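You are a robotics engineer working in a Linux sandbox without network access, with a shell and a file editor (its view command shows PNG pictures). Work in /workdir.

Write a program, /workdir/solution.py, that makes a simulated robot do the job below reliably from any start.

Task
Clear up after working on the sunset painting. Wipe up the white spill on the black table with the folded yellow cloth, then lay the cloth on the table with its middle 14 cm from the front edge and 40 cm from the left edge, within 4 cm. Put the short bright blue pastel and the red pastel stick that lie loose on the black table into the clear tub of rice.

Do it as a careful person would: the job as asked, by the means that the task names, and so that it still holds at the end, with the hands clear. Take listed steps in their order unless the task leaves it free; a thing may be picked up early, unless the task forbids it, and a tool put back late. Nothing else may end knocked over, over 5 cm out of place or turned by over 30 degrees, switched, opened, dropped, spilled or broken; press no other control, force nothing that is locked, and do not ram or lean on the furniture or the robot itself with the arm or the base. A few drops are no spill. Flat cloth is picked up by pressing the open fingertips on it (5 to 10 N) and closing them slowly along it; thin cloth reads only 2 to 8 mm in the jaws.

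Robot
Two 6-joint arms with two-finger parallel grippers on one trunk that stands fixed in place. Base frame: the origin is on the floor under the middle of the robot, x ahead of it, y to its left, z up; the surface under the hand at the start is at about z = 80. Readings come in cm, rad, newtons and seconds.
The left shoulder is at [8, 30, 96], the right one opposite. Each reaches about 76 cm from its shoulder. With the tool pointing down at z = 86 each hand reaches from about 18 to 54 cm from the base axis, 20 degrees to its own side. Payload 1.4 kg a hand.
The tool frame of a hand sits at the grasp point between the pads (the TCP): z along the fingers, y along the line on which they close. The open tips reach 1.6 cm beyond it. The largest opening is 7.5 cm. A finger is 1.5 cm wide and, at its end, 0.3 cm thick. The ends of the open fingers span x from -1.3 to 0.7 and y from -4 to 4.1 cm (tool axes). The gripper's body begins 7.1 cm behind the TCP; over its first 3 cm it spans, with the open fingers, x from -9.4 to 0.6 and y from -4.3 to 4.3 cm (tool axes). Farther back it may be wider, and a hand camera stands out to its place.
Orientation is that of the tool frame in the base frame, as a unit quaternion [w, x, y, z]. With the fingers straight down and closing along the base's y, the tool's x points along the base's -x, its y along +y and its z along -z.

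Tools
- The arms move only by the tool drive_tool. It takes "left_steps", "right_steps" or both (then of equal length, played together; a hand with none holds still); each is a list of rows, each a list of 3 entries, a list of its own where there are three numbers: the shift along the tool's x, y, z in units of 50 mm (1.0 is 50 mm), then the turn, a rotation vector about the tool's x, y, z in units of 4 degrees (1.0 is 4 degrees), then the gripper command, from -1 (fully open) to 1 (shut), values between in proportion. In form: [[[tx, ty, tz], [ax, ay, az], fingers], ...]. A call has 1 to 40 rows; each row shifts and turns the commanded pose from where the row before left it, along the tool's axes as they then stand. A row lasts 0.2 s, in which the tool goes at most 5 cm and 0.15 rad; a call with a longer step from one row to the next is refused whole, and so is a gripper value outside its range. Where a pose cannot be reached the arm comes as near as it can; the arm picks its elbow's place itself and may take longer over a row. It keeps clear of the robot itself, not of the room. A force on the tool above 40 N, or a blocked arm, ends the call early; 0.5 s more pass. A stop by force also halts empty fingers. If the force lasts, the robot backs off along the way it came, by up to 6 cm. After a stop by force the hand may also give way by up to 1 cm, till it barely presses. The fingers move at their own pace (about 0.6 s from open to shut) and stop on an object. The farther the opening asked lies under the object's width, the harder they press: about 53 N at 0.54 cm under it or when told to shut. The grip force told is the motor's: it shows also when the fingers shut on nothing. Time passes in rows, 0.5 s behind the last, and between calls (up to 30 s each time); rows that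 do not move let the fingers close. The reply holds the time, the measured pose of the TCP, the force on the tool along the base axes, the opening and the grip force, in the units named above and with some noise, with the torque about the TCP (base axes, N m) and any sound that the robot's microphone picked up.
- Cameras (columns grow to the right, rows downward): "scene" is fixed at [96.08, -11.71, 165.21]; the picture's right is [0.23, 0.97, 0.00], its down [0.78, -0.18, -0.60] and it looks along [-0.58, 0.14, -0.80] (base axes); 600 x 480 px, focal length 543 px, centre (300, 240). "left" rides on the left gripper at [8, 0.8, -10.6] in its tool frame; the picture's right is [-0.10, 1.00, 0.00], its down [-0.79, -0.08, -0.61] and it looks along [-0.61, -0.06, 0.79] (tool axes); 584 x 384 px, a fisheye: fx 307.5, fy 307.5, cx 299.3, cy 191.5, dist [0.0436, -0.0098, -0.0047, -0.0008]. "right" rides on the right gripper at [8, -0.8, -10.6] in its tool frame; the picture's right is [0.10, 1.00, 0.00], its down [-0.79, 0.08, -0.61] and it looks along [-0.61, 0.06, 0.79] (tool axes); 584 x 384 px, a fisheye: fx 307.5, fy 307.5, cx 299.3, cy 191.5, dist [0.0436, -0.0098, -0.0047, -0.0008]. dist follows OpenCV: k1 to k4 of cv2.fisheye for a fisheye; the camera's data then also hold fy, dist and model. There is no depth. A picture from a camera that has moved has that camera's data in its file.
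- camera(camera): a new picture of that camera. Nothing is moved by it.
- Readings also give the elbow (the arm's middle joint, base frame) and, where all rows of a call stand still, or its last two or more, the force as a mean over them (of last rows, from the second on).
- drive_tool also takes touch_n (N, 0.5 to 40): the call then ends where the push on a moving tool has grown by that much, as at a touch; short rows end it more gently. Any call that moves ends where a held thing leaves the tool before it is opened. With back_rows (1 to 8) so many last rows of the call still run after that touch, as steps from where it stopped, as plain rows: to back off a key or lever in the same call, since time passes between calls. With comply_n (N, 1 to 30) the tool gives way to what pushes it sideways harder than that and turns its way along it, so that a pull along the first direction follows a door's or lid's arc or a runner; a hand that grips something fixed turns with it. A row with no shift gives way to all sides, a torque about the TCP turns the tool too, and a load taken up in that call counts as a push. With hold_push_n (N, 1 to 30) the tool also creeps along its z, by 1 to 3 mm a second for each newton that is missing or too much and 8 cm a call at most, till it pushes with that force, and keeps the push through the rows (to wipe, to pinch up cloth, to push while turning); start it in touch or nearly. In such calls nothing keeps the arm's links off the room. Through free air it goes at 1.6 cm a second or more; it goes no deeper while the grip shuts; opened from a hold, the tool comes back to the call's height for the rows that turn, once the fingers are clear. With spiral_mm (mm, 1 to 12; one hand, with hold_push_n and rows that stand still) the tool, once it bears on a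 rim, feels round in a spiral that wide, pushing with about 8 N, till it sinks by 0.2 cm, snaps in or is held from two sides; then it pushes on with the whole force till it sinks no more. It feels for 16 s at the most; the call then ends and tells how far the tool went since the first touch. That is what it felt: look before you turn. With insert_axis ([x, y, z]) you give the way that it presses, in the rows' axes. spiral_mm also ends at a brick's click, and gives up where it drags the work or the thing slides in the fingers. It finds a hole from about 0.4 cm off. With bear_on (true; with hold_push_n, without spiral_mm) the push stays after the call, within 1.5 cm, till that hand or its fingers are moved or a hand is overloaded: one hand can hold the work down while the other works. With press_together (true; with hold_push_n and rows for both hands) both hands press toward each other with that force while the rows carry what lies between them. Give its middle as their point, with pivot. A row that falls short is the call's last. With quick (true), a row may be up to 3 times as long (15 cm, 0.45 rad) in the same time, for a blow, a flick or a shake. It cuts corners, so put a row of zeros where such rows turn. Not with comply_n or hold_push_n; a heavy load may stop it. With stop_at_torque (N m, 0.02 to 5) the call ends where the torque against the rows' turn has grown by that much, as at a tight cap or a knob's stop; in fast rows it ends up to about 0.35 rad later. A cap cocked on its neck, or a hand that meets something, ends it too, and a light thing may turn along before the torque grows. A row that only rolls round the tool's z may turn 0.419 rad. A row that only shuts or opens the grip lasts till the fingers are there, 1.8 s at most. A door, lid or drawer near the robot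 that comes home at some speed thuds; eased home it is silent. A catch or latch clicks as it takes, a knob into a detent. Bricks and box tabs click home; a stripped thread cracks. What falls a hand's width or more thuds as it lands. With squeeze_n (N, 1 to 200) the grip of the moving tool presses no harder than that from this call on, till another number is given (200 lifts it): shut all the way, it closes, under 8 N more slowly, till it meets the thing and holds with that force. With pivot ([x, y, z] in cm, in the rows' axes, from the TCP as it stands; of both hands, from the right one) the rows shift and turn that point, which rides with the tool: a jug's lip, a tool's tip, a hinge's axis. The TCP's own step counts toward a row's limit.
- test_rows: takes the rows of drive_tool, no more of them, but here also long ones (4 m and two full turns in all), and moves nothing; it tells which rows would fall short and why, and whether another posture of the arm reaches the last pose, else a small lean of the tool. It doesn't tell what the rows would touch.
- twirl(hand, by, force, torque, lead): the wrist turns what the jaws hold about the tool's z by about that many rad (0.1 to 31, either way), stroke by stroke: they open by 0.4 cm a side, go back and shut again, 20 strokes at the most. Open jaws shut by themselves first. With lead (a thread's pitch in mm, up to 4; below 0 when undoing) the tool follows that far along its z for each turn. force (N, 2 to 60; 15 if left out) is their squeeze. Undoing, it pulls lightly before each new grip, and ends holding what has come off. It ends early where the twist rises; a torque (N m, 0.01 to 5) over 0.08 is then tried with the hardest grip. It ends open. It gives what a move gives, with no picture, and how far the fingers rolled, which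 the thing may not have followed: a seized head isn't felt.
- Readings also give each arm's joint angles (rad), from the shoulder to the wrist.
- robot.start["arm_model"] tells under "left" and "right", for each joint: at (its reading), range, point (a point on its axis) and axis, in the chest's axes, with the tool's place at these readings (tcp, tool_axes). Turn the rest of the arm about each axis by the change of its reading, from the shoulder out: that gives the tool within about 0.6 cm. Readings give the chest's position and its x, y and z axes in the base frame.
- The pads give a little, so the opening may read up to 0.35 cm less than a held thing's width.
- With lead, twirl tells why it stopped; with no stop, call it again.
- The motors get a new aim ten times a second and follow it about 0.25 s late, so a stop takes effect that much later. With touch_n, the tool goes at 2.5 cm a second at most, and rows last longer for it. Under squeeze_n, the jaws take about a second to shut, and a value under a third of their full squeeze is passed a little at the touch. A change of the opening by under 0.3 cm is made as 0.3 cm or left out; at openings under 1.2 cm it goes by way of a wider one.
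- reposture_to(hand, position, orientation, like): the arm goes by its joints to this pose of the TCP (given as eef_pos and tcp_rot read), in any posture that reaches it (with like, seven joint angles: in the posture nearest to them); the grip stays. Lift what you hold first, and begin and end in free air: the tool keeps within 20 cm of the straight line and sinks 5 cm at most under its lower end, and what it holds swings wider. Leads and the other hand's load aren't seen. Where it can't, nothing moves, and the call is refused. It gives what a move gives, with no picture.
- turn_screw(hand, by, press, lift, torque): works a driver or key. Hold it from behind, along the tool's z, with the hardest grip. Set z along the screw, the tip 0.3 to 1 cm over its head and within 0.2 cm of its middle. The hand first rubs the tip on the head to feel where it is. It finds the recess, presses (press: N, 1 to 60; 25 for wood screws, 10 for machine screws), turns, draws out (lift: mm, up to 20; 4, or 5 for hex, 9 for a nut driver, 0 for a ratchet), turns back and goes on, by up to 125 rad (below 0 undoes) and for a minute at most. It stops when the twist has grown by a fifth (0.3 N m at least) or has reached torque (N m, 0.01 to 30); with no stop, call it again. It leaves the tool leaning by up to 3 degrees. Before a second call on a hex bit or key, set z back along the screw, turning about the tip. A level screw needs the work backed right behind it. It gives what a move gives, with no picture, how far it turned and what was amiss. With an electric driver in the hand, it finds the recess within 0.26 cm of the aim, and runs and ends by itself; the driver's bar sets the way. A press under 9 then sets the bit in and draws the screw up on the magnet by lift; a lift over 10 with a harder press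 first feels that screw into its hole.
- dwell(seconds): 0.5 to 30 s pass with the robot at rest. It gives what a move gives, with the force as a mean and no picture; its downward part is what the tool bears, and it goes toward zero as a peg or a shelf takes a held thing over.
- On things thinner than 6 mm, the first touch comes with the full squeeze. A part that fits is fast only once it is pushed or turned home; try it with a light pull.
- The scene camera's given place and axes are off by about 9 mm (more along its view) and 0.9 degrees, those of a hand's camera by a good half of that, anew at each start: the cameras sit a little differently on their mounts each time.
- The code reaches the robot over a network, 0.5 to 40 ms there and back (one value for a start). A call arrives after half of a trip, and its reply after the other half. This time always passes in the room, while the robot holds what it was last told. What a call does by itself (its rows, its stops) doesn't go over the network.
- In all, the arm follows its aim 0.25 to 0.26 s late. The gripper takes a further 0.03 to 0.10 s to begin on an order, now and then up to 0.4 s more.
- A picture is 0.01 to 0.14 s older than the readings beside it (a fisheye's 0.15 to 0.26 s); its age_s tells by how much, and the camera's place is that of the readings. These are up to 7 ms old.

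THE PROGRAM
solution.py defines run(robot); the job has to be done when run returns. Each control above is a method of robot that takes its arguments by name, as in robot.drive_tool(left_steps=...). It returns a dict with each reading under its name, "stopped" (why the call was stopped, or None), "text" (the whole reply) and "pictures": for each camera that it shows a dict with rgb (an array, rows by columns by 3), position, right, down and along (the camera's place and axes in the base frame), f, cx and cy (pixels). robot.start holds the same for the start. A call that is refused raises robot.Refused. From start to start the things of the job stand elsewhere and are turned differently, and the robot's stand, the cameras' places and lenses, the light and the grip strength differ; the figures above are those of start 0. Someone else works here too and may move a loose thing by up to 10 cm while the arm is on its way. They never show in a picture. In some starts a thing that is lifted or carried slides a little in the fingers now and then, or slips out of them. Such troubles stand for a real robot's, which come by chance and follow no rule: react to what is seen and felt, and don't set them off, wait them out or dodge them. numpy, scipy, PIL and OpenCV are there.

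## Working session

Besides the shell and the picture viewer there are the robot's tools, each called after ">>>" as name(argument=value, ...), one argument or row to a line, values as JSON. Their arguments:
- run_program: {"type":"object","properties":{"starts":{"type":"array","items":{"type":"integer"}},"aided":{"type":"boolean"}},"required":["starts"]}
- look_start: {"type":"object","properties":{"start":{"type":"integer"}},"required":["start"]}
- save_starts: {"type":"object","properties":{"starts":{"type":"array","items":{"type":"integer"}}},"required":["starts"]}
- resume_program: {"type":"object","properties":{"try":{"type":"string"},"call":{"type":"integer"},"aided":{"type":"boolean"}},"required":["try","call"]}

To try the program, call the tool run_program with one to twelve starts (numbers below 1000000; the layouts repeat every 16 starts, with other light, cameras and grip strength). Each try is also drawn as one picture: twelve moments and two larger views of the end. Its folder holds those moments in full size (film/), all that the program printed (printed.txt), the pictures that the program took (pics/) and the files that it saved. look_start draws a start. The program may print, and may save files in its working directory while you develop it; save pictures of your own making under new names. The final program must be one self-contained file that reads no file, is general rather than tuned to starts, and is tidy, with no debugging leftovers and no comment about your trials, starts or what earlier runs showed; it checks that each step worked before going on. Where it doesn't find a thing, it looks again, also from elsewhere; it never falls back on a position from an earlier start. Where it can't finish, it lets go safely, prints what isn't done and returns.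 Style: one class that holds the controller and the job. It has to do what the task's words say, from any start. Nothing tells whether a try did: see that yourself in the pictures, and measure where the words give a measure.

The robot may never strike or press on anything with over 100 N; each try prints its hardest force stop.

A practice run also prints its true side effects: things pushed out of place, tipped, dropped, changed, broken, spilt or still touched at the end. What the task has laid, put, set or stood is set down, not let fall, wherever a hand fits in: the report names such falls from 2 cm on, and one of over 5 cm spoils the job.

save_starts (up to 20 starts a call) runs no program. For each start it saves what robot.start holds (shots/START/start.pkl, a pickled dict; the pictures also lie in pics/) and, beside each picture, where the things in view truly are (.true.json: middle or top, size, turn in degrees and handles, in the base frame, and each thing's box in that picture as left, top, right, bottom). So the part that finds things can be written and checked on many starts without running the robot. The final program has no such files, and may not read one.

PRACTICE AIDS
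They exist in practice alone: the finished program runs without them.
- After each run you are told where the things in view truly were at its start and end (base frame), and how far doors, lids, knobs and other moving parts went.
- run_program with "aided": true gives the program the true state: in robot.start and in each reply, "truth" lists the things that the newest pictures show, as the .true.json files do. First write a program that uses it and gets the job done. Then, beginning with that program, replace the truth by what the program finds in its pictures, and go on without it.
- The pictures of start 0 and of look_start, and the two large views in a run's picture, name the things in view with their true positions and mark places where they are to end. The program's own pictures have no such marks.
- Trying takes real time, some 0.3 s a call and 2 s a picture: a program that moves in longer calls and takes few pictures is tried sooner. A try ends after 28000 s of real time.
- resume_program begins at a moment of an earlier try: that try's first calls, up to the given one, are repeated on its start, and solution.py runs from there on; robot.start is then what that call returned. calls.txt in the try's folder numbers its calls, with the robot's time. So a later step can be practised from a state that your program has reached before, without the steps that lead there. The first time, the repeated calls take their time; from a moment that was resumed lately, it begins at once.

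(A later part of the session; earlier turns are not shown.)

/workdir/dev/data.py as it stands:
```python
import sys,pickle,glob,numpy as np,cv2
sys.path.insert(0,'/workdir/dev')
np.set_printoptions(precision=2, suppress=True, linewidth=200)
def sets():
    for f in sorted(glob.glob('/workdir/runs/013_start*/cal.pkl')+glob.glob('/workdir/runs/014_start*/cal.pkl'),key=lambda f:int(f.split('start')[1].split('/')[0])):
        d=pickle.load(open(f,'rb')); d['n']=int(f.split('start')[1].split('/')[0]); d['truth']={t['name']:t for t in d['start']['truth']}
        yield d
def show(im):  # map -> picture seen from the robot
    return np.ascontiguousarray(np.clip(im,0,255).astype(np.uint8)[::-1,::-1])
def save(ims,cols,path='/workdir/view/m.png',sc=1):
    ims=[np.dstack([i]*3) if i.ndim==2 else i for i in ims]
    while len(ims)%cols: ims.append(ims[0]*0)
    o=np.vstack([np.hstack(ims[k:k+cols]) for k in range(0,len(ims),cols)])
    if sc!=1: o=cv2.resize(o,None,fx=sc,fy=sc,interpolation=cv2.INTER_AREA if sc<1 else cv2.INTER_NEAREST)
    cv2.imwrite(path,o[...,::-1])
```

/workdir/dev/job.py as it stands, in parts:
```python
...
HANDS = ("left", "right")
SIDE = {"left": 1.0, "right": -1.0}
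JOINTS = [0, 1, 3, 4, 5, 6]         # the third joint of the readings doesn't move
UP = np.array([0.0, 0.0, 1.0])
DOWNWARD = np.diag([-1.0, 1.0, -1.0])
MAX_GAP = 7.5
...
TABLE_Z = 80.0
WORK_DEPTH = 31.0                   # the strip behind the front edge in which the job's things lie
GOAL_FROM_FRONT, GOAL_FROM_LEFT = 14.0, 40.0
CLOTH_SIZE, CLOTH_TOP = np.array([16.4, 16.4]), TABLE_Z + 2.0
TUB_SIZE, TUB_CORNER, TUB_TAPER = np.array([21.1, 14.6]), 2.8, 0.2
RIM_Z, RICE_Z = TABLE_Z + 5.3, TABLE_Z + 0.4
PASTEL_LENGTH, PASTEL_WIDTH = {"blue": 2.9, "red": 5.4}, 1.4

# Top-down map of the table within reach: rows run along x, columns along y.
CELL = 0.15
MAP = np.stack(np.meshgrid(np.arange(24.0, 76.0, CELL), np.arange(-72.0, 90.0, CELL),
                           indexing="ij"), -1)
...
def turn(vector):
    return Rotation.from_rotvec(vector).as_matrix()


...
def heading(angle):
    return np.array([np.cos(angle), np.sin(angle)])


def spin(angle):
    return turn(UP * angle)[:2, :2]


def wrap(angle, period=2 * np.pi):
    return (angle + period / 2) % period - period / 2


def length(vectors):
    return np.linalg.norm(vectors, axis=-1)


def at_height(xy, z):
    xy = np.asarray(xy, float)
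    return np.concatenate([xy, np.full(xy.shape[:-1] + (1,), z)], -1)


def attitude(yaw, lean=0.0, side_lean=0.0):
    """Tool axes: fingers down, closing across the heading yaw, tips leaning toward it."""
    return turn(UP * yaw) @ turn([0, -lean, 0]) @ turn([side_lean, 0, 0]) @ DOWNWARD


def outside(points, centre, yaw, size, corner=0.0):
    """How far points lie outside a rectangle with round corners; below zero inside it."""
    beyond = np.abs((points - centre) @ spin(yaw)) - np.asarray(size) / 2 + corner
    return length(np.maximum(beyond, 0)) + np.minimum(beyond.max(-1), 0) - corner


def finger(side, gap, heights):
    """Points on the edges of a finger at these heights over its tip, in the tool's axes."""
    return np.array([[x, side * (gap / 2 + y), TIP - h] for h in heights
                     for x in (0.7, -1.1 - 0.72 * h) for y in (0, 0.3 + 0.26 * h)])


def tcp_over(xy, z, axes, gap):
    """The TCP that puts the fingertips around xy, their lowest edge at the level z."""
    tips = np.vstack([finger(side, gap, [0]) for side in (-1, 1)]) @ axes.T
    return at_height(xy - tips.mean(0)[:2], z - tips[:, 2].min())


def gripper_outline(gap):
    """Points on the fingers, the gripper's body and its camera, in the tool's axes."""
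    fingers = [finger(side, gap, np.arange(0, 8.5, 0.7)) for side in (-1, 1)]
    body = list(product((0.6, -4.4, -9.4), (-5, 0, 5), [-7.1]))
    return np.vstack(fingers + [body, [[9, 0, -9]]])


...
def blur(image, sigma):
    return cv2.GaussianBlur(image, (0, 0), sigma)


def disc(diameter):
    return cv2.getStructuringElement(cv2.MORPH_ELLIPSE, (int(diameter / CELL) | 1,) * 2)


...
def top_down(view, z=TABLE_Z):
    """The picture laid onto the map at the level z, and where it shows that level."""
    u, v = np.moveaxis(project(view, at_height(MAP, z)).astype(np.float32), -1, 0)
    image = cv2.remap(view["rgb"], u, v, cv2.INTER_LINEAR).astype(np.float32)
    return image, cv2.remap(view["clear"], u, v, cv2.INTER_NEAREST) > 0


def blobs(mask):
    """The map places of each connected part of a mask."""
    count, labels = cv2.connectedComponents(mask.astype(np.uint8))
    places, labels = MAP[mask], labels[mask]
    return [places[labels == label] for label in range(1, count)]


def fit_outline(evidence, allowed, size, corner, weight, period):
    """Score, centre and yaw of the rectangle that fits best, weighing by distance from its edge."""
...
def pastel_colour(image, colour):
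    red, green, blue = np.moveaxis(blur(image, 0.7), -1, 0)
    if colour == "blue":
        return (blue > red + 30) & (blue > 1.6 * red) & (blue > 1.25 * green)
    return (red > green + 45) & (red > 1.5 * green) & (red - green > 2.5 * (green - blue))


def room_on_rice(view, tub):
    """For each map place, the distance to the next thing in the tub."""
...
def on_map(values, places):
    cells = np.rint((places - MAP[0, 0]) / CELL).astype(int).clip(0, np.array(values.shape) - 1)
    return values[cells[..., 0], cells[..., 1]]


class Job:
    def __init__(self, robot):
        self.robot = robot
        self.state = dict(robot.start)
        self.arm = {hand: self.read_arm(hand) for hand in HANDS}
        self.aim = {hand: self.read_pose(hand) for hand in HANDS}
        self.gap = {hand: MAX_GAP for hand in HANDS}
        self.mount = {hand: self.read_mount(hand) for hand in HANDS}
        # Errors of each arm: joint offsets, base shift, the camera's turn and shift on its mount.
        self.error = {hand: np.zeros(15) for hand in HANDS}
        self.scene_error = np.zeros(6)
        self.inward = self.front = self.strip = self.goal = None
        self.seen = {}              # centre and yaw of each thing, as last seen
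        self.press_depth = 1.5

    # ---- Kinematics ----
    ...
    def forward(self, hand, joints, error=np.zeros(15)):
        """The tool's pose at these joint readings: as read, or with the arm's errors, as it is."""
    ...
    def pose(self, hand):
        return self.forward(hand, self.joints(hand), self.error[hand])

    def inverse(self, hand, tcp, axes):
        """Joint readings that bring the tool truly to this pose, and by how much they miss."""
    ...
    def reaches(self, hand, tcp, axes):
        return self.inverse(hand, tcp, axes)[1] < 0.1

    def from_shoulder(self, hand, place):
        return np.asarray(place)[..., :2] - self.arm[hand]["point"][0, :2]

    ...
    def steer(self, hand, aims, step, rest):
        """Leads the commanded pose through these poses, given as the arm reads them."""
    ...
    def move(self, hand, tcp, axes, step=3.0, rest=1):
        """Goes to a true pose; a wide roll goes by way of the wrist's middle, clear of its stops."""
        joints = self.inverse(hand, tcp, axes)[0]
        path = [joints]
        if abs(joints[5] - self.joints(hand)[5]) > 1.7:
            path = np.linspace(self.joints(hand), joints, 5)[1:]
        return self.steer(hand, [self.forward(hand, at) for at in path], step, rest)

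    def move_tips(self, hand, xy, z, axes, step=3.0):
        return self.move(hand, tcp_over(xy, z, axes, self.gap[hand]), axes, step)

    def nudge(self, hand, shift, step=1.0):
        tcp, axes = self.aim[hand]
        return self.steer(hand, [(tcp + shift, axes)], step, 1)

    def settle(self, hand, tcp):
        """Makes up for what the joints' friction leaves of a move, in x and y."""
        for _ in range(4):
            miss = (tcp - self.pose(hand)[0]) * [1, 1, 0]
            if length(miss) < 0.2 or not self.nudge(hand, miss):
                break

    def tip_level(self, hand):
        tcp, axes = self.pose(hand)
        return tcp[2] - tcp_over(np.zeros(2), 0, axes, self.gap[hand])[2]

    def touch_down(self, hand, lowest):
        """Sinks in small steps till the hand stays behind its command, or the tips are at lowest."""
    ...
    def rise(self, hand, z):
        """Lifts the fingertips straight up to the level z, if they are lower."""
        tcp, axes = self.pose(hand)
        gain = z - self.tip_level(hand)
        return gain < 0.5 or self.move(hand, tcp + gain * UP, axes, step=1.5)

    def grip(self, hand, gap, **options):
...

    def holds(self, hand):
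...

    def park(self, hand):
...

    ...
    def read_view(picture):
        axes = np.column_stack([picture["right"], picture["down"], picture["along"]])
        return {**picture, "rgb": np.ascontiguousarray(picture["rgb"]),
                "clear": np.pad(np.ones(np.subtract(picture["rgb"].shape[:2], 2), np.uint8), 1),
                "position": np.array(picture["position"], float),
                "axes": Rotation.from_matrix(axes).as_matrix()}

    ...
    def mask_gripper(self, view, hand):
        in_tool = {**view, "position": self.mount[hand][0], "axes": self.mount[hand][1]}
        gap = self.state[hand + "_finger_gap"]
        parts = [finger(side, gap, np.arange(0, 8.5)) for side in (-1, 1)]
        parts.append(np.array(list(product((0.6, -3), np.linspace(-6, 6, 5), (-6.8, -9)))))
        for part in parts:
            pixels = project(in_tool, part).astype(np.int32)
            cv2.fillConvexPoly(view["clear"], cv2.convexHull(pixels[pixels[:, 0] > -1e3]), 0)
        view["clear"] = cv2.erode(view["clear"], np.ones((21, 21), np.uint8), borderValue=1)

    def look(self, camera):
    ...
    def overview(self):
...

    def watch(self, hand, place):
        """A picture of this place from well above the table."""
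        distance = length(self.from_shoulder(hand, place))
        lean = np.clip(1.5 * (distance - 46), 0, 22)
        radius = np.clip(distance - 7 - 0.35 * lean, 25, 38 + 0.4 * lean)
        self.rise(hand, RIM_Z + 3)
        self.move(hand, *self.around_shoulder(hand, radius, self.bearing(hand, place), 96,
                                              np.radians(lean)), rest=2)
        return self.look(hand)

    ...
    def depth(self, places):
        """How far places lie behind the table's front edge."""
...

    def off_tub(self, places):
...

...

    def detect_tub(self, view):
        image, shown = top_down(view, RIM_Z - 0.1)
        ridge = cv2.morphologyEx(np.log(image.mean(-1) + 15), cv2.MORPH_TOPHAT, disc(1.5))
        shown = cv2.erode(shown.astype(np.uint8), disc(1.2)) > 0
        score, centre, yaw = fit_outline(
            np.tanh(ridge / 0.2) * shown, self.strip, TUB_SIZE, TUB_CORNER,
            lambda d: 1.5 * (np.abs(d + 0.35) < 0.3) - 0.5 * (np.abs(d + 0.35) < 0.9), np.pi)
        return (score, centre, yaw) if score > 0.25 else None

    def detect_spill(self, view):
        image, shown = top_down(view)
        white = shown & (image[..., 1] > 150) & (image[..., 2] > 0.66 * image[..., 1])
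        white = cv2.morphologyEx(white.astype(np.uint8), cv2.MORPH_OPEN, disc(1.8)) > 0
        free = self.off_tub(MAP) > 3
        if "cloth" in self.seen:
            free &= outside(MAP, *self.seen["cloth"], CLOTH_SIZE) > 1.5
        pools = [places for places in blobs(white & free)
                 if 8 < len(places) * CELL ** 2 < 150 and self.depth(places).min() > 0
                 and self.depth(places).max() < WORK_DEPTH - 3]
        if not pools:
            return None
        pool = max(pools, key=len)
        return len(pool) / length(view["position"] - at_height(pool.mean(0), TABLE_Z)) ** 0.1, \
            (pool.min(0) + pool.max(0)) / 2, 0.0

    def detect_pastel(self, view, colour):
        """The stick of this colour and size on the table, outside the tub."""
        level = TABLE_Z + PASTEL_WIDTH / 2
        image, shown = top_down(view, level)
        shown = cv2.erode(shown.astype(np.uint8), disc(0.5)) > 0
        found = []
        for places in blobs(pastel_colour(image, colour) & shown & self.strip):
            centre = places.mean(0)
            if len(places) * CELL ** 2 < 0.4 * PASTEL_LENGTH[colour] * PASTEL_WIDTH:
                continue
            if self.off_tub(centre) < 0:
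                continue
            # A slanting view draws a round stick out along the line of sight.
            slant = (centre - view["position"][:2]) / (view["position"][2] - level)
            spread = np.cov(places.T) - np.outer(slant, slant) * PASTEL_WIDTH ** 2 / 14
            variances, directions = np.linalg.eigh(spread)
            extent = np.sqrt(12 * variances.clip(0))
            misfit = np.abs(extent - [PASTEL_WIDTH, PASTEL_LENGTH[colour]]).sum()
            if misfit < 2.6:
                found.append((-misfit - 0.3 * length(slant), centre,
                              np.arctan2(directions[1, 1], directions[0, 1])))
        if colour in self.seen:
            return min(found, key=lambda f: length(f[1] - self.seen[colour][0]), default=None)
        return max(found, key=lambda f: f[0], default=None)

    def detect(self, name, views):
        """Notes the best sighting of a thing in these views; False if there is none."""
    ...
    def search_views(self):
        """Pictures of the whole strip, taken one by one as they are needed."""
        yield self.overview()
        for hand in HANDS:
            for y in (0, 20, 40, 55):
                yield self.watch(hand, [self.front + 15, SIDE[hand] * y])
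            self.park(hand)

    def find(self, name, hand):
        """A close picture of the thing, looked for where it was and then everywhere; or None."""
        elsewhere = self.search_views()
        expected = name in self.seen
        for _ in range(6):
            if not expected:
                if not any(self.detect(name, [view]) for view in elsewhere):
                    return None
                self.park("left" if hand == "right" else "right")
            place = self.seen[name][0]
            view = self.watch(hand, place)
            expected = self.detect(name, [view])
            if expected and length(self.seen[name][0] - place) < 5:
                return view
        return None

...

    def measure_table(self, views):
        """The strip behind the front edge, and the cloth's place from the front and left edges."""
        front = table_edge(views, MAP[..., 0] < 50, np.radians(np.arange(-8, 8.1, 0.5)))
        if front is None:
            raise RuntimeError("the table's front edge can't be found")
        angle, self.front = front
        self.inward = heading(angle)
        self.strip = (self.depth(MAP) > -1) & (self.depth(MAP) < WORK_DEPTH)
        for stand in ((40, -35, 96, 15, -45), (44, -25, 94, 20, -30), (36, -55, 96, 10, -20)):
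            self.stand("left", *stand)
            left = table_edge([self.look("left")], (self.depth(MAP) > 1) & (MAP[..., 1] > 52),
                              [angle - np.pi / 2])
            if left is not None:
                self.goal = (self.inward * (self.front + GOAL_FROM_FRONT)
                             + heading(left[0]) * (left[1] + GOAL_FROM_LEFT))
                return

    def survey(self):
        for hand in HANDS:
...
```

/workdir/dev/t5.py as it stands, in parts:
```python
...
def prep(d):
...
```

View /workdir/view/m.png

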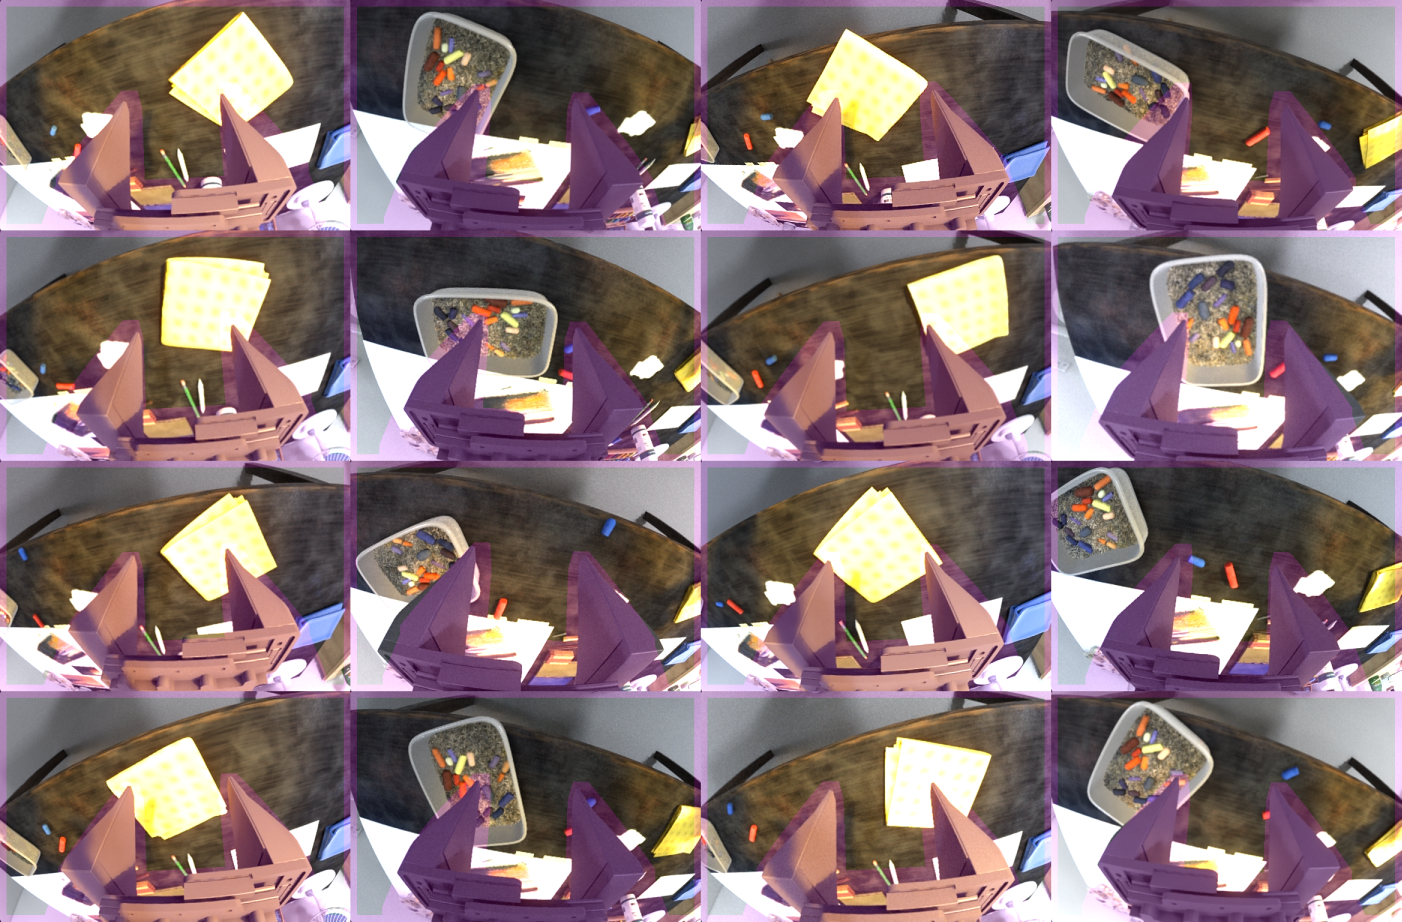

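```bash
cd /workdir/dev; cat > t6.py <<'EOF'
from t5 import *
tiles=[]
def ev(view):
    image, shown = top_down(view, RIM_Z - 0.1)
    level=np.log(blur(image.mean(-1),0.8) + 15)
    ridge = cv2.morphologyEx(level, cv2.MORPH_TOPHAT, disc(1.8))
    shown = cv2.erode(shown.astype(np.uint8), disc(1.2)) > 0
    return np.tanh(ridge/0.12)*shown,shown,level
for d in sets():
    j,vs=prep(d); T=d['truth']; c=T['rice tub']['centre'][:2]
    out=[]
    for k in (0,7,8,9,2):
        e,shown,level=ev(vs[k])
        allowed=(MAP[...,0]>36)&(MAP[...,0]<66)
        w=lambda d: 2.0 * (np.abs(d + 0.35) < 0.35) - 1.0*((d>-1.05)&(d<0.6))+0.0
        w=lambda d: np.exp(-((d+0.35)/0.35)**2)-0.5*np.exp(-((d+0.35)/0.8)**2)
        s=fit_outline(e,allowed,TUB_SIZE,TUB_CORNER,w,np.pi)
        f=fit_outline(e,allowed&(length(MAP-c)>2.5),TUB_SIZE,TUB_CORNER,w,np.pi)
        out.append('%.2f/%.2f(%.1f,%.1f)'%(s[0],f[0],*(s[1]-c)))
        if k in(0,7,8) and d['n'] in (1,3,6,8): tiles.append(show(np.dstack([e*255]*3)[40:,80:480]))
    print(d['n'],*out)
save(tiles,3)
EOF
python3 t6.py
```

```text
1 0.35/0.06(-0.2,0.1) 0.18/0.12(-0.2,-0.2) 0.22/0.13(-0.2,-0.2) 0.13/0.08(-0.5,0.1) 0.07/0.07(15.1,43.9)
2 0.36/0.09(-0.1,-0.2) 0.25/0.08(-0.1,-0.2) 0.33/0.18(-0.1,-0.5) 0.17/0.11(-0.1,-0.2) 0.07/0.07(-2.2,2.8)
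3 0.41/0.13(-0.3,0.2) 0.11/0.11(-12.3,-36.1) 0.16/0.11(-0.6,-0.1) 0.18/0.12(-0.3,0.5) 0.08/0.06(-1.5,0.8)
5 0.35/0.12(-0.4,-0.1) 0.24/0.10(-0.4,-0.4) 0.28/0.14(-0.1,-0.4) 0.25/0.14(-0.4,-0.1) 0.14/0.11(-1.0,0.8)
6 0.34/0.17(-0.4,-0.3) 0.20/0.11(-0.4,-0.6) 0.14/0.08(-0.4,-0.3) 0.07/0.07(-5.2,-2.4) 0.09/0.09(-4.6,8.4)
8 0.14/0.08(-0.0,-0.5) 0.16/0.10(-0.3,-0.2) 0.19/0.13(-0.0,-0.2) 0.13/0.10(-0.3,0.1) 0.05/0.05(15.6,30.1)
11 0.29/0.08(-0.0,0.2) 0.19/0.11(-0.3,-0.1) 0.24/0.10(-0.3,0.2) 0.18/0.15(0.3,0.5) 0.13/0.10(-1.2,1.4)
12 0.30/0.07(-0.1,-0.1) 0.25/0.12(-0.1,-0.1) 0.20/0.12(-0.1,0.2) 0.16/0.08(-0.1,0.2) 0.10/0.08(-1.0,1.7)
```

View /workdir/view/m.png

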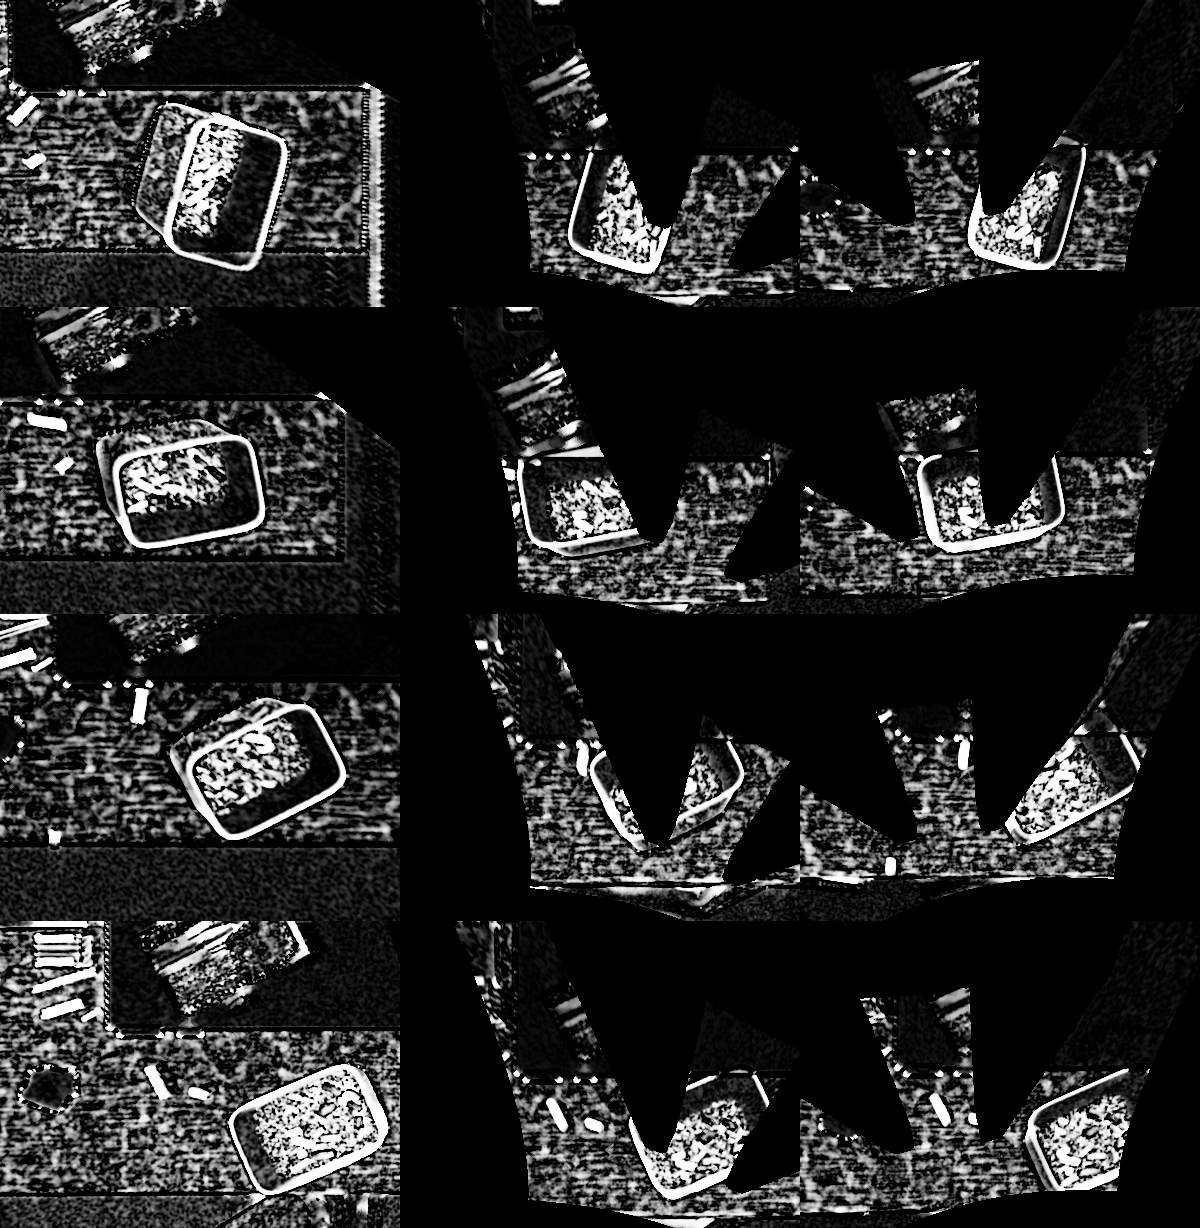

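```bash
cd /workdir/dev; python3 - <<'EOF'
s=open('job.py').read()
def rep(a,b):
    global s
    assert s.count(a)==1,(s.count(a),a)
    s=s.replace(a,b)
rep('''np.pad(np.ones(np.subtract(picture["rgb"].shape[:2], 2), np.uint8), 1),''','''np.ones(picture["rgb"].shape[:2], np.uint8),''')
rep('''        parts = [finger(side, gap, np.arange(0, 8.5)) for side in (-1, 1)]
''','''        parts = [np.vstack([finger(side, gap, np.arange(0, 8.5)), finger(side, gap + 1, [5, 8])])
                 for side in (-1, 1)]
''')
rep('''    image = cv2.remap(view["rgb"], u, v, cv2.INTER_LINEAR).astype(np.float32)
    return image, cv2.remap(view["clear"], u, v, cv2.INTER_NEAREST) > 0
''','''    image = cv2.remap(view["rgb"], u, v, cv2.INTER_LINEAR, borderMode=cv2.BORDER_REPLICATE)
    return image.astype(np.float32), cv2.remap(view["clear"], u, v, cv2.INTER_NEAREST) > 0
''')
a=s.index('    def detect_tub'); b=s.index('    def detect_pastel')
s=s[:a]+'''    def detect_tub(self, view):
        """The pale line of the tub's rim, round something lighter than the table."""
        image, shown = top_down(view, RIM_Z - 0.1)
        grey = blur(image.mean(-1), 0.8)
        ridge = cv2.morphologyEx(np.log(grey + 15), cv2.MORPH_TOPHAT, disc(1.8))
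        shown = cv2.erode(shown.astype(np.uint8), disc(1.2)) > 0
        score, centre, yaw = fit_outline(
            np.tanh(ridge / 0.12) * shown, self.strip & (self.depth(MAP) < WORK_DEPTH - 5),
            TUB_SIZE, TUB_CORNER,
            lambda d: np.exp(-(d / 0.35 + 1) ** 2) - np.exp(-((d + 0.35) / 0.8) ** 2) / 2, np.pi)
        inside = shown & (outside(MAP, centre, yaw, TUB_SIZE, TUB_CORNER) < 0)
        if score < 0.13 or inside.sum() * CELL ** 2 < 0.35 * TUB_SIZE.prod():
            return None
        table = np.percentile(grey[shown & self.strip], 25)
        return (score, centre, yaw) if np.median(grey[inside]) > 1.3 * table else None

    def detect_spill(self, view):
        """A white patch with dark table all round it."""
        image, shown = top_down(view)
        white = shown & (image[..., 1] > 150) & (image[..., 2] > 0.66 * image[..., 1])
        white = cv2.morphologyEx(white.astype(np.uint8), cv2.MORPH_OPEN, disc(1.8)) > 0
        pools = []
        for places in blobs(white):
            if not (8 < len(places) * CELL ** 2 < 150 and on_map(self.strip, places).all()):
                continue
            low, high = places.min(0), places.max(0)
            around = np.abs(outside(MAP, (low + high) / 2, 0, high - low, 2) - 1.2) < 0.6
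            dark = (shown & (image[..., 1] < 115))[around].mean()
            if dark > 0.6 and self.off_tub(places).min() > 1:
                pools.append((dark, (low + high) / 2, 0.0))
        return max(pools, key=lambda pool: pool[0], default=None)

'''+s[b:]
rep('''        self.rise(hand, RIM_Z + 3)
        self.move(hand, *self.around''','''        self.park(OTHER[hand])
        self.rise(hand, RIM_Z + 3)
        self.move(hand, *self.around''')
rep('''SIDE = {"left": 1.0, "right": -1.0}
''','''SIDE = {"left": 1.0, "right": -1.0}
OTHER = {"left": "right", "right": "left"}
''')
rep('''[self.front + 15, SIDE[hand] * y])
            self.park(hand)
''','''[self.front + 15, SIDE[hand] * y])
''')
a=s.index('    def find(self'); b=s.index('    def measure_table')
s=s[:a]+'''    def find(self, name, hand):
        """A close picture of the thing, looked for where it was and then everywhere."""
        elsewhere = self.search_views()
        expected = name in self.seen
        for _ in range(6):
            if not expected and not any(self.detect(name, [view]) for view in elsewhere):
                break
            place = self.seen[name][0]
            view = self.watch(hand, place)
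            expected = self.detect(name, [view])
            if expected and length(self.seen[name][0] - place) < 9:
                return view
        raise RuntimeError(f"the {name}{' pastel' * (name in PASTEL_LENGTH)} can't be found")

'''+s[b:]
rep('''                             + heading(left[0]) * (left[1] + GOAL_FROM_LEFT))
                return
''','''                             + heading(left[0]) * (left[1] + GOAL_FROM_LEFT))
                self.strip &= MAP @ heading(left[0]) > left[1]
                return
''')
rep('''PASTEL_LENGTH, PASTEL_WIDTH = {"blue": 2.9, "red": 5.4}, 1.4
''','''PASTEL_LENGTH, PASTEL_WIDTH = {"blue": 2.9, "red": 5.4}, 1.4
PICK_GAP, RELEASE_GAP, SQUEEZE_N = 4.0, 2.3, 14
CARRY_Z = RIM_Z + 3.2               # of the fingertips
STROKE_LEAN, STROKE_REACH = np.radians(28), 58.0
''')
s+='''
    # ---- The cloth ----

    def press_along(self, path):
        """Presses the shut fingers lightly on the cloth and draws them along the path."""
        bearing = self.bearing("left", np.mean(path, axis=0))
        axes = attitude(bearing, STROKE_LEAN)
        self.gap["left"] = 0.0
        self.park("right")
        if not self.move_tips("left", path[0], CLOTH_TOP + 3, axes):
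            return
        # Under the load the leaning fingers give way outward by about a centimetre.
        tcps = [tcp_over(place - heading(bearing) * min(index + 0.3, 1),
                         CLOTH_TOP - self.press_depth, axes, 0) for index, place in enumerate(path)]
        aims = [self.forward("left", self.inverse("left", tcp, axes)[0]) for tcp in tcps]
        self.steer("left", aims, step=1.0, rest=2)
        self.rise("left", CLOTH_TOP + 4)

    def stroke(self, target):
        """The fingers slip on the cloth: it follows about half of their way, at times all of it."""
        centre = self.seen["cloth"][0]
        distance = length(target - centre)
        travel = (target - centre) / distance * min(1.2 * distance + 2, 16)
        path = centre + np.array([-travel / 4, 3 * travel / 4])
        too_far = length(self.from_shoulder("left", path)).max() - STROKE_REACH
        self.press_along(path - heading(self.bearing("left", centre)) * np.clip(too_far, 0, 3.5))

    def slide_cloth(self, target, tolerance):
        """Slides the cloth to the target, short of the things at the back of the strip."""
        for attempt in range(20):
            centre = self.seen["cloth"][0]
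            distance = length(target - centre)
            if distance < tolerance * (1 if attempt < 12 else 2):
                return
            aim = target - self.inward * np.clip((distance - 8) / 4, 0, 1.5)
            behind = self.depth(centre) - self.depth(aim)
            self.stroke(centre - self.inward * behind if behind > 4 else aim)
            self.find("cloth", "left")
            if distance > 3 and length(self.seen["cloth"][0] - centre) < 0.6:
                self.press_depth = min(self.press_depth + 0.5, 3.0)
        raise RuntimeError("the cloth doesn't follow the hand")

    def off_cloth(self, places, centres):
        """How far places lie from the cloth, as it is turned now, at any of these centres."""
        yaw = self.seen["cloth"][1]
        return np.min([outside(places, centre, yaw, CLOTH_SIZE) for centre in centres], axis=0)

    def residue(self, spill):
        """The middle of what is left of the spill, or None if the table is clean there."""
        self.gap["left"] = MAX_GAP
        image, shown = top_down(self.watch("left", spill + 2 * heading(self.bearing("left", spill))))
        region = (shown & (length(MAP - spill) < 8)
                  & (self.off_cloth(MAP, [self.seen["cloth"][0]]) > 2))
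        level = blur(image.min(-1), 1)
        pale = region & (level > 1.5 * np.percentile(level[region], 25) + 30)
        for colour in PASTEL_LENGTH:
            pale &= cv2.dilate(pastel_colour(image, colour).astype(np.uint8), disc(1.5)) == 0
        return MAP[pale].mean(0) if pale.sum() * CELL ** 2 > 0.3 else None

    def wipe(self):
        if "spill" not in self.seen:
            self.find("spill", "left")
        spill = dirt = self.seen["spill"][0]
        leftward = spin(np.pi / 2) @ self.inward
        for _ in range(4):
            self.find("cloth", "left")
            centre, yaw = self.seen["cloth"]
            # The cloth covers the dirt from the near side; a corner first reaches farther.
            diagonal = abs(np.sin(2 * yaw))
            target = dirt - self.inward * (2 + diagonal / 2) + leftward * (1 - diagonal) / 2
            if self.clear_way(np.linspace(centre, target, 8)):
                self.find("cloth", "left")
            self.slide_cloth(target, 1.5)
            centre = self.seen["cloth"][0]
            self.press_along([centre + leftward * y for y in (-1.5, 5, -2, 5, -2, 10)])
            self.find("cloth", "left")
            self.slide_cloth(spill + 21 * leftward - 3.5 * self.inward, 3.5)
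            dirt = self.residue(spill)
            if dirt is None:
                return
        raise RuntimeError("some of it stays on the table")

    def lay_cloth(self):
        if self.goal is None:
            raise RuntimeError("the table's left edge can't be found")
        self.find("cloth", "left")
        self.slide_cloth(self.goal, 1.2)

    # ---- The pastels ----

    def tub_clearance(self, points, within):
        """The least distance of each set of points from the tub's wall, on its inside or outside."""
        below = RIM_Z - points[..., 2]
        out = self.off_tub(points[..., :2]) + TUB_TAPER * below.clip(0)
        return np.maximum(-out - 0.7 if within else out, -below).min(-1)

    def plan_grasp(self, hand, colour):
        """The most upright attitude in which the hand reaches round the pastel, or None."""
        centre, yaw = self.seen[colour]
        outline = gripper_outline(PICK_GAP)
        options = []
        for flip, skew, lean, side_lean in product((0, 180), (0, -15, 15), range(-20, 41, 10),
                                                   range(-20, 21, 10)):
            tool_yaw = yaw + np.radians(flip + skew)
            roll = abs(np.degrees(wrap(tool_yaw - self.bearing(hand, centre))))
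            if roll > 112:
                continue
            axes = attitude(tool_yaw, *np.radians([lean, side_lean]))
            tcp = tcp_over(centre, TABLE_Z, axes, PICK_GAP)
            points = tcp + outline @ axes.T
            low = points[points[:, 2] < TABLE_Z + 1.5, :2]
            room = [self.tub_clearance(points, within=False)]
            room += [outside(low, *self.seen[other], (PASTEL_LENGTH[other], PASTEL_WIDTH)).min()
                     for other in PASTEL_LENGTH if other != colour and other in self.seen]
            cost = (1.2 * abs(skew) + lean ** 2 / 30 + 2 * abs(side_lean) + roll / 10
                    + 50 * max(0.8 - min(room), 0))
            options.append((cost, tcp, axes))
        spare = at_height(heading(self.bearing(hand, centre)), 2)
        for _, tcp, axes in sorted(options, key=lambda option: option[0]):
            if self.reaches(hand, tcp + spare, axes):
                return axes
        return None

    def pick_up(self, hand, colour):
        """Takes the pastel off the table; False if the fingers don't hold it then."""
        self.park(OTHER[hand])
        for _ in range(4):
            centre, yaw = self.seen[colour]
            axes = self.plan_grasp(hand, colour)
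            if axes is None:
                return False
            self.gap[hand] = PICK_GAP
            above = tcp_over(centre, TABLE_Z, axes, PICK_GAP)
            self.move(hand, above - (CARRY_Z - TABLE_Z) * axes[:, 2] / -axes[2, 2], axes)
            self.move(hand, above - 3.5 * axes[:, 2] + UP, axes, step=1.5, rest=2)
            if not self.detect(colour, [self.look(hand)]):
                return False
            moved, turned = self.seen[colour][0] - centre, wrap(self.seen[colour][1] - yaw, np.pi)
            if length(moved) < 1.5 and abs(turned) < 0.2:
                break
            self.rise(hand, CARRY_Z)
        else:
            return False
        above = tcp_over(self.seen[colour][0], TABLE_Z + 2.0, axes, PICK_GAP)
        self.move(hand, above, axes, step=1.5)
        self.settle(hand, above)
        self.nudge(hand, (TABLE_Z + 1.0 - self.tip_level(hand)) * UP)
        self.touch_down(hand, TABLE_Z - 1.5)
        self.table_level = self.tip_level(hand)
        self.grip(hand, 0.0, squeeze_n=SQUEEZE_N)
        if not self.holds(hand) or self.state[hand + "_finger_gap"] > PASTEL_WIDTH + 0.8:
            self.grip(hand, PICK_GAP)
            return False
        # From the table's edge it is first brought in over the table.
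        tcp, axes = self.pose(hand)
        inland = self.inward * max(7 - self.depth(tcp[:2]), 0)
        inland *= self.off_tub(tcp[:2] + inland) > 8
        return self.carry(hand, colour, [(tcp + 2.5 * UP, axes), (tcp + at_height(inland, 3), axes)])

    def carry(self, hand, colour, poses):
        """Moves through the poses; False if that was cut short or the pastel was lost."""
        for tcp, axes in poses:
            if not (self.move(hand, tcp, axes, step=2.0) and self.holds(hand)):
                self.seen[colour] = self.pose(hand)[0][:2], self.seen[colour][1]
                self.let_go(hand)
                return False
        return True

    def set_down(self, hand, colour, place, z, axes):
        """Lowers the held pastel from above onto the level z, and lets go of it there."""
        tcp = tcp_over(place, z + 2.2, axes, 0)
        if not self.carry(hand, colour, [(tcp, axes)]):
            return
        self.settle(hand, tcp)
        level = z + self.table_level - TABLE_Z
        self.nudge(hand, (level + 1.3 - self.tip_level(hand)) * UP)
        self.touch_down(hand, level + 0.15)
        self.grip(hand, RELEASE_GAP)
        self.seen[colour] = place, np.arctan2(axes[1, 0], axes[0, 0])
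        self.rise(hand, CARRY_Z)

    def let_go(self, hand):
        """Sets down where it is whatever the hand may hold, and lifts the open hand clear."""
        if self.gap[hand] == 0:
            self.grip(hand, 0.0)
        if self.holds(hand):
            self.touch_down(hand, self.table_level)
            self.grip(hand, RELEASE_GAP)
        self.rise(hand, CARRY_Z)
        self.gap[hand] = MAX_GAP

    def set_aside(self, hand, colour, cloth_path):
        """Moves the pastel to free table in the right hand's reach, off the cloth's path."""
        if not self.pick_up(hand, colour):
            return
        tcp, axes = self.pose(hand)
        places = MAP[::4, ::4].reshape(-1, 2)
        margins = [self.off_tub(places) - 7, self.depth(places) - 7, 19 - self.depth(places),
                   self.off_cloth(places, cloth_path) - 6.5]
        margins += [47 - length(self.from_shoulder(side, places)) for side in {hand, "right"}]
        margins += [length(places - self.seen[other][0]) - 7
                    for other in PASTEL_LENGTH if other != colour and other in self.seen]
        merit = np.min(margins, axis=0).clip(max=0) - 0.02 * length(places - tcp[:2])
        place = places[merit.argmax()]
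        turned = turn(UP * (self.bearing(hand, place) - self.bearing(hand, tcp))) @ axes
        if self.carry(hand, colour, [(tcp + 1.5 * UP, axes),
                                     (tcp_over(place, TABLE_Z + 4, turned, 0), turned)]):
            self.set_down(hand, colour, place, TABLE_Z, turned)

    def hand_for(self, colour):
        for hand in ("right", "left"):
            if self.plan_grasp(hand, colour) is not None:
                return hand
        raise RuntimeError(f"the {colour} pastel is out of reach")

    def clear_way(self, cloth_path):
        """Moves aside the pastels that the cloth would run into; True if there were any."""
        def in_the_way(colour):
            return (colour in self.seen and self.off_cloth(self.seen[colour][0], cloth_path)
                    < PASTEL_LENGTH[colour] / 2 + 1.5)

        self.detect("tub", [view := self.overview()])
        blocking = [colour for colour in PASTEL_LENGTH
                    if self.detect(colour, [view]) and in_the_way(colour)]
        for colour in blocking:
            for _ in range(3):
                self.gap["right"] = MAX_GAP
                self.find(colour, "right")
                if not in_the_way(colour):
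                    break
                self.set_aside(self.hand_for(colour), colour, cloth_path)
        return bool(blocking)

    def plan_release(self, colour, room):
        """The place and attitude with most room for pastel and fingers, among the tub's things."""
        held = self.pose("right")[1]
        places = MAP[::3, ::3][self.off_tub(MAP[::3, ::3]) < -2]
        outline = gripper_outline(RELEASE_GAP)
        stick = np.array(list(product(np.linspace(-0.5, 0.5, 7) * PASTEL_LENGTH[colour],
                                      (-PASTEL_WIDTH / 2, PASTEL_WIDTH / 2))))
        options = []
        for swing, tilt in product(range(-180, 180, 12), (0, -10, 10, 20)):
            axes = turn(UP * np.radians(swing)) @ held @ turn([0, -np.radians(tilt), 0])
            yaw = np.arctan2(-axes[0, 1], axes[1, 1])
            points = tcp_over(np.zeros(2), RICE_Z, axes, 0) + outline @ axes.T
            ends = at_height(stick @ spin(yaw).T, RICE_Z + 0.7)
            points = at_height(places, 0)[:, None] + np.vstack([points[points[:, 2] < RIM_Z + 1], ends])
            free = on_map(room, points[:, points[0, :, 2] < RICE_Z + 1.3, :2]).min(-1)
            roll = np.abs(wrap(yaw - self.bearing("right", places)))
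            merit = (free.clip(max=1.0) + 3 * self.tub_clearance(points, within=True).clip(max=0.6)
                     - abs(tilt) / 50 - roll / 20 - 10 * (roll > 1.95))
            for index in np.argsort(-merit)[:40:8]:
                options.append((merit[index], places[index], axes))
        for _, place, axes in sorted(options, key=lambda option: -option[0]):
            if self.reaches("right", tcp_over(place, CARRY_Z, axes, 0), axes):
                return place, axes
        return None

    def put_in_tub(self, colour, room):
        """Carries the held pastel over the tub, follows the tub if it was moved, and sets it down."""
        centre, yaw = self.seen["tub"]
        spots = (MAP - centre) @ spin(yaw)
        tcp, axes = self.pose("right")
        poses = [(tcp + (CARRY_Z - self.tip_level("right")) * UP, axes)]
        for _ in range(3):
            plan = self.plan_release(colour, room)
            if plan is None:
                break
            place, axes = plan
            if not self.carry("right", colour, poses + [(tcp_over(place, CARRY_Z, axes, 0), axes)]):
                return
            poses = []
            centre, yaw = self.seen["tub"]
            if not self.detect("tub", [self.look("right")]):
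                self.find("tub", "right")
            moved, turned = self.seen["tub"][0] - centre, wrap(self.seen["tub"][1] - yaw, np.pi)
            if length(moved) < 1.2 and abs(turned) < 0.12:
                if self.carry("right", colour, [(tcp_over(place, CARRY_Z, axes, 0), axes)]):
                    self.set_down("right", colour, place, RICE_Z, axes)
                return
            room = on_map(room, centre + (MAP - centre - moved) @ spin(turned))
        self.let_go("right")

    def stow(self, colour):
        """Brings the pastel into the tub, till the tub shows that much more of its colour."""
        before = None
        for _ in range(6):
            self.gap["right"] = MAX_GAP
            view = self.find("tub", "right")
            image, shown = top_down(view, RICE_Z + 0.7)
            amount = (pastel_colour(image, colour) & shown & (self.off_tub(MAP) < 0)).sum() * CELL ** 2
            before = amount if before is None else before
            if amount > before + 0.4 * PASTEL_LENGTH[colour] * PASTEL_WIDTH:
                del self.seen[colour]
                return
            room = room_on_rice(view, self.seen["tub"])
            self.find(colour, "right")
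            if self.hand_for(colour) == "left":
                self.set_aside("left", colour, [self.seen["cloth"][0]])
            elif self.pick_up("right", colour):
                self.put_in_tub(colour, room)
        raise RuntimeError("it didn't get into the tub")

    # ---- The job ----

    def attempt(self, task, step, *arguments):
        try:
            step(*arguments)
        except (RuntimeError, self.robot.Refused) as trouble:
            self.undone[task] = trouble
            for hand in HANDS:
                self.let_go(hand)
            return False
        self.undone.pop(task, None)
        return True

    def run(self):
        if self.attempt("the whole job", self.survey):
            self.attempt("wiping up the spill", self.wipe)
            self.attempt("laying the cloth at its place", self.lay_cloth)
            for colour in PASTEL_LENGTH:
                self.attempt(f"putting away the {colour} pastel", self.stow, colour)
            # Things may have been moved meanwhile, so all is looked over once more.
            self.detect("tub", [view := self.overview()])
            for colour in PASTEL_LENGTH:
                if self.detect(colour, [view]):
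                    self.attempt(f"putting away the {colour} pastel", self.stow, colour)
            self.attempt("laying the cloth at its place", self.lay_cloth)
        for hand in HANDS:
            self.gap[hand] = MAX_GAP
            self.park(hand)
        for task, trouble in self.undone.items():
            print(f"Not done: {task}: {trouble}.")
        if not self.undone:
            print("The spill is wiped up, the cloth lies at its place and both pastels are in the tub.")


def run(robot):
    Job(robot).run()
'''
rep('''        self.press_depth = 1.5
''','''        self.press_depth = 1.5      # how far under the cloth's top the pressing fingers aim
        self.table_level = TABLE_Z  # where the fingertips last felt the table
        self.undone = {}
''')
rep('''        spots = (MAP - centre) @ spin(yaw)
''','') if '        spots = (MAP - centre) @ spin(yaw)\n' in s else None
open('job.py','w').write(s)
EOF
cat > trace.py <<'EOF'


# ======== development trace ========
import time as _t, pickle as _p
np.set_printoptions(precision=1, suppress=True, linewidth=200)
_LOG=open('log.txt','w')
def say(*a): print(*a,file=_LOG,flush=True)
_N={'cloth':'folded cleaning cloth','tub':'rice tub','blue':'cobalt pastel','red':'scarlet pastel'}
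_TRUE={}
def _upd(j,r):
    for t in r.get('truth',[]) or []:
        if 'centre' not in t: continue
        o=_TRUE.get(t['name'])
        if o is not None and t['name']!=_N['cloth'] and (length(np.subtract(o['centre'],t['centre']))>(0.25 if t['name'] not in (_N['blue'],_N['red']) else 99) or (t['name'] not in (_N['blue'],_N['red']) and abs(wrap(o['yaw']-t['yaw'],360))>5)):
            say('  !! moved',t['name'],o['centre'],o['yaw'],'->',t['centre'],t['yaw'])
        _TRUE[t['name']]=t
def _tr(n):
    t=_TRUE.get(_N.get(n)); return (t['centre'],t['yaw'],t['tilt']) if t else ''
class _R:
    def __init__(s,r): s.r=r; s.start=r.start; s.Refused=r.Refused; s.n=0
    def camera(s,**k): x=s.r.camera(**k); s.n+=1; _upd(None,x); return x
    def drive_tool(s,**k):
        x=s.r.drive_tool(**k); s.n+=1; _upd(None,x)
        if x['stopped']: say('  STOP call',s.n,x['stopped'][:160])
        return x
def _wrap(name,after):
    f=getattr(Job,name)
    def g(s,*a,**k):
        t0=_t.process_time(); r=f(s,*a,**k)
        say('%d %.0fs'%(s.robot.n,s.state['clock']),name,*after(s,r,*a),*(['cpu %.1f'%(_t.process_time()-t0)] if _t.process_time()-t0>2.5 else [])); return r
    setattr(Job,name,g)
def _att(ax): return None if ax is None else np.array([np.degrees(np.arctan2(-ax[0,1],ax[1,1])),np.degrees(np.arcsin(-ax[2,0])),np.degrees(np.arcsin(ax[2,1]))])
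_wrap('measure_table',lambda s,r,v:('front %.1f'%s.front,'angle %.1f'%np.degrees(np.arctan2(*s.inward[::-1])),'goal',s.goal))
_wrap('detect',lambda s,r,n,v:(n,v[0]['camera'],*( (s.seen[n][0],round(np.degrees(s.seen[n][1]))) if r else ('NONE',)),'| true',_tr(n)))
_wrap('residue',lambda s,r,sp:(r,))
_wrap('plan_grasp',lambda s,r,h,c:(h,c,_att(r)))
_wrap('plan_release',lambda s,r,c,room:(c,r and r[0],r and _att(r[1])))
_wrap('touch_down',lambda s,r,h,z:('level %.2f'%s.tip_level(h),'lowest %.2f'%z,'tcp',s.pose(h)[0],'F',s.state[h+'_force']))
_wrap('grip',lambda s,r,h,g:(h,g,'->',s.state[h+'_finger_gap'],s.state[h+'_grasp_force'],_tr('blue'),_tr('red')))
_wrap('pick_up',lambda s,r,h,c:(h,c,r,_tr(c)))
_wrap('attempt',lambda s,r,t,*a:(t,r,s.undone))
_VIEWS=[]
_look=Job.look
def _l(s,c):
    v=_look(s,c); _VIEWS.append((s.robot.n,v,dict(s.seen))); return v
Job.look=_l
def run(robot):
    _upd(None,robot.start)
    j=Job(_R(robot))
    try: j.run()
    finally:
        _p.dump(dict(start=robot.start,views=_VIEWS,error=j.error,front=j.front,inward=j.inward,strip=j.strip,goal=j.goal),open('views.pkl','wb'))
        say('END',{n:_tr(n) for n in _N})
EOF
cat job.py trace.py > ../solution.py; python3 -c "import ast;ast.parse(open('../solution.py').read())"; python3 --version
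```

```text
Python 3.13.15
```

>>> run_program(
  starts=[0],
  aided=true,
)

```text
start 0: the program ran to its end; ended at 325 s after 205 calls; force stops 0; side effects: none; picture: runs/015_start0/film.png
truly, at the start (base frame, cm): folded cleaning cloth middle [48.8, 29.3, 81.0], turned -176.0 degrees; work table top [81.5, 4.6, 80.0], turned -90.0 degrees; cobalt pastel middle [40.7, -12.4, 80.6], turned -100.0 degrees; rice tub middle [47.4, -30.0, 82.6], turned -21.0 degrees; scarlet pastel middle [53.5, -11.7, 80.6], turned 172.0 degrees; lavender pastel middle [41.6, -30.3, 80.8], turned -12.0 degrees; terracotta pastel middle [40.5, -32.6, 80.9], turned -12.0 degrees; pale green pastel middle [42.0, -31.4, 80.9], turned -9.0 degrees; yellow pastel middle [43.4, -30.2, 80.9], turned -60.0 degrees; pink pastel middle [43.6, -28.1, 80.9], turned -27.0 degrees; brown pastel middle [44.3, -34.0, 81.1], turned -39.0 degrees; red pastel middle [45.1, -32.7, 80.9], turned -37.0 degrees; orange pastel middle [46.3, -30.9, 80.9], turned -179.0 degrees; vermilion pastel middle [47.2, -33.0, 80.9], turned -41.0 degrees; mauve pastel middle [46.0, -25.3, 80.9], turned -68.0 degrees; slate grey pastel middle [49.8, -29.4, 81.1], turned -14.0 degrees
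truly, at the end (base frame, cm): folded cleaning cloth middle [52.6, 33.2, 81.0], turned -173.0 degrees; work table top [81.5, 4.6, 80.0], turned -90.0 degrees; cobalt pastel middle [42.2, -25.5, 81.5], turned 137.0 degrees; rice tub middle [47.4, -30.0, 82.6], turned -21.0 degrees; scarlet pastel middle [46.7, -28.0, 81.9], turned -175.0 degrees; terracotta pastel middle [40.5, -32.6, 80.9], turned -12.0 degrees; pale green pastel middle [42.0, -31.4, 80.9], turned -9.0 degrees; lavender pastel middle [41.6, -30.3, 80.8], turned -12.0 degrees; brown pastel middle [44.3, -34.0, 81.1], turned -39.0 degrees; yellow pastel middle [43.4, -30.2, 80.9], turned -60.0 degrees; red pastel middle [45.1, -32.7, 80.9], turned -37.0 degrees; pink pastel middle [43.7, -28.1, 80.9], turned -26.0 degrees; orange pastel middle [46.3, -30.9, 80.9], turned -179.0 degrees; vermilion pastel middle [47.2, -32.9, 80.9], turned -41.0 degrees; mauve pastel middle [46.0, -25.2, 80.9], turned -68.0 degrees; violet pastel middle [50.1, -32.2, 80.8], turned -67.0 degrees
The spill is wiped up, the cloth lies at its place and both pastels are in the tub.
```

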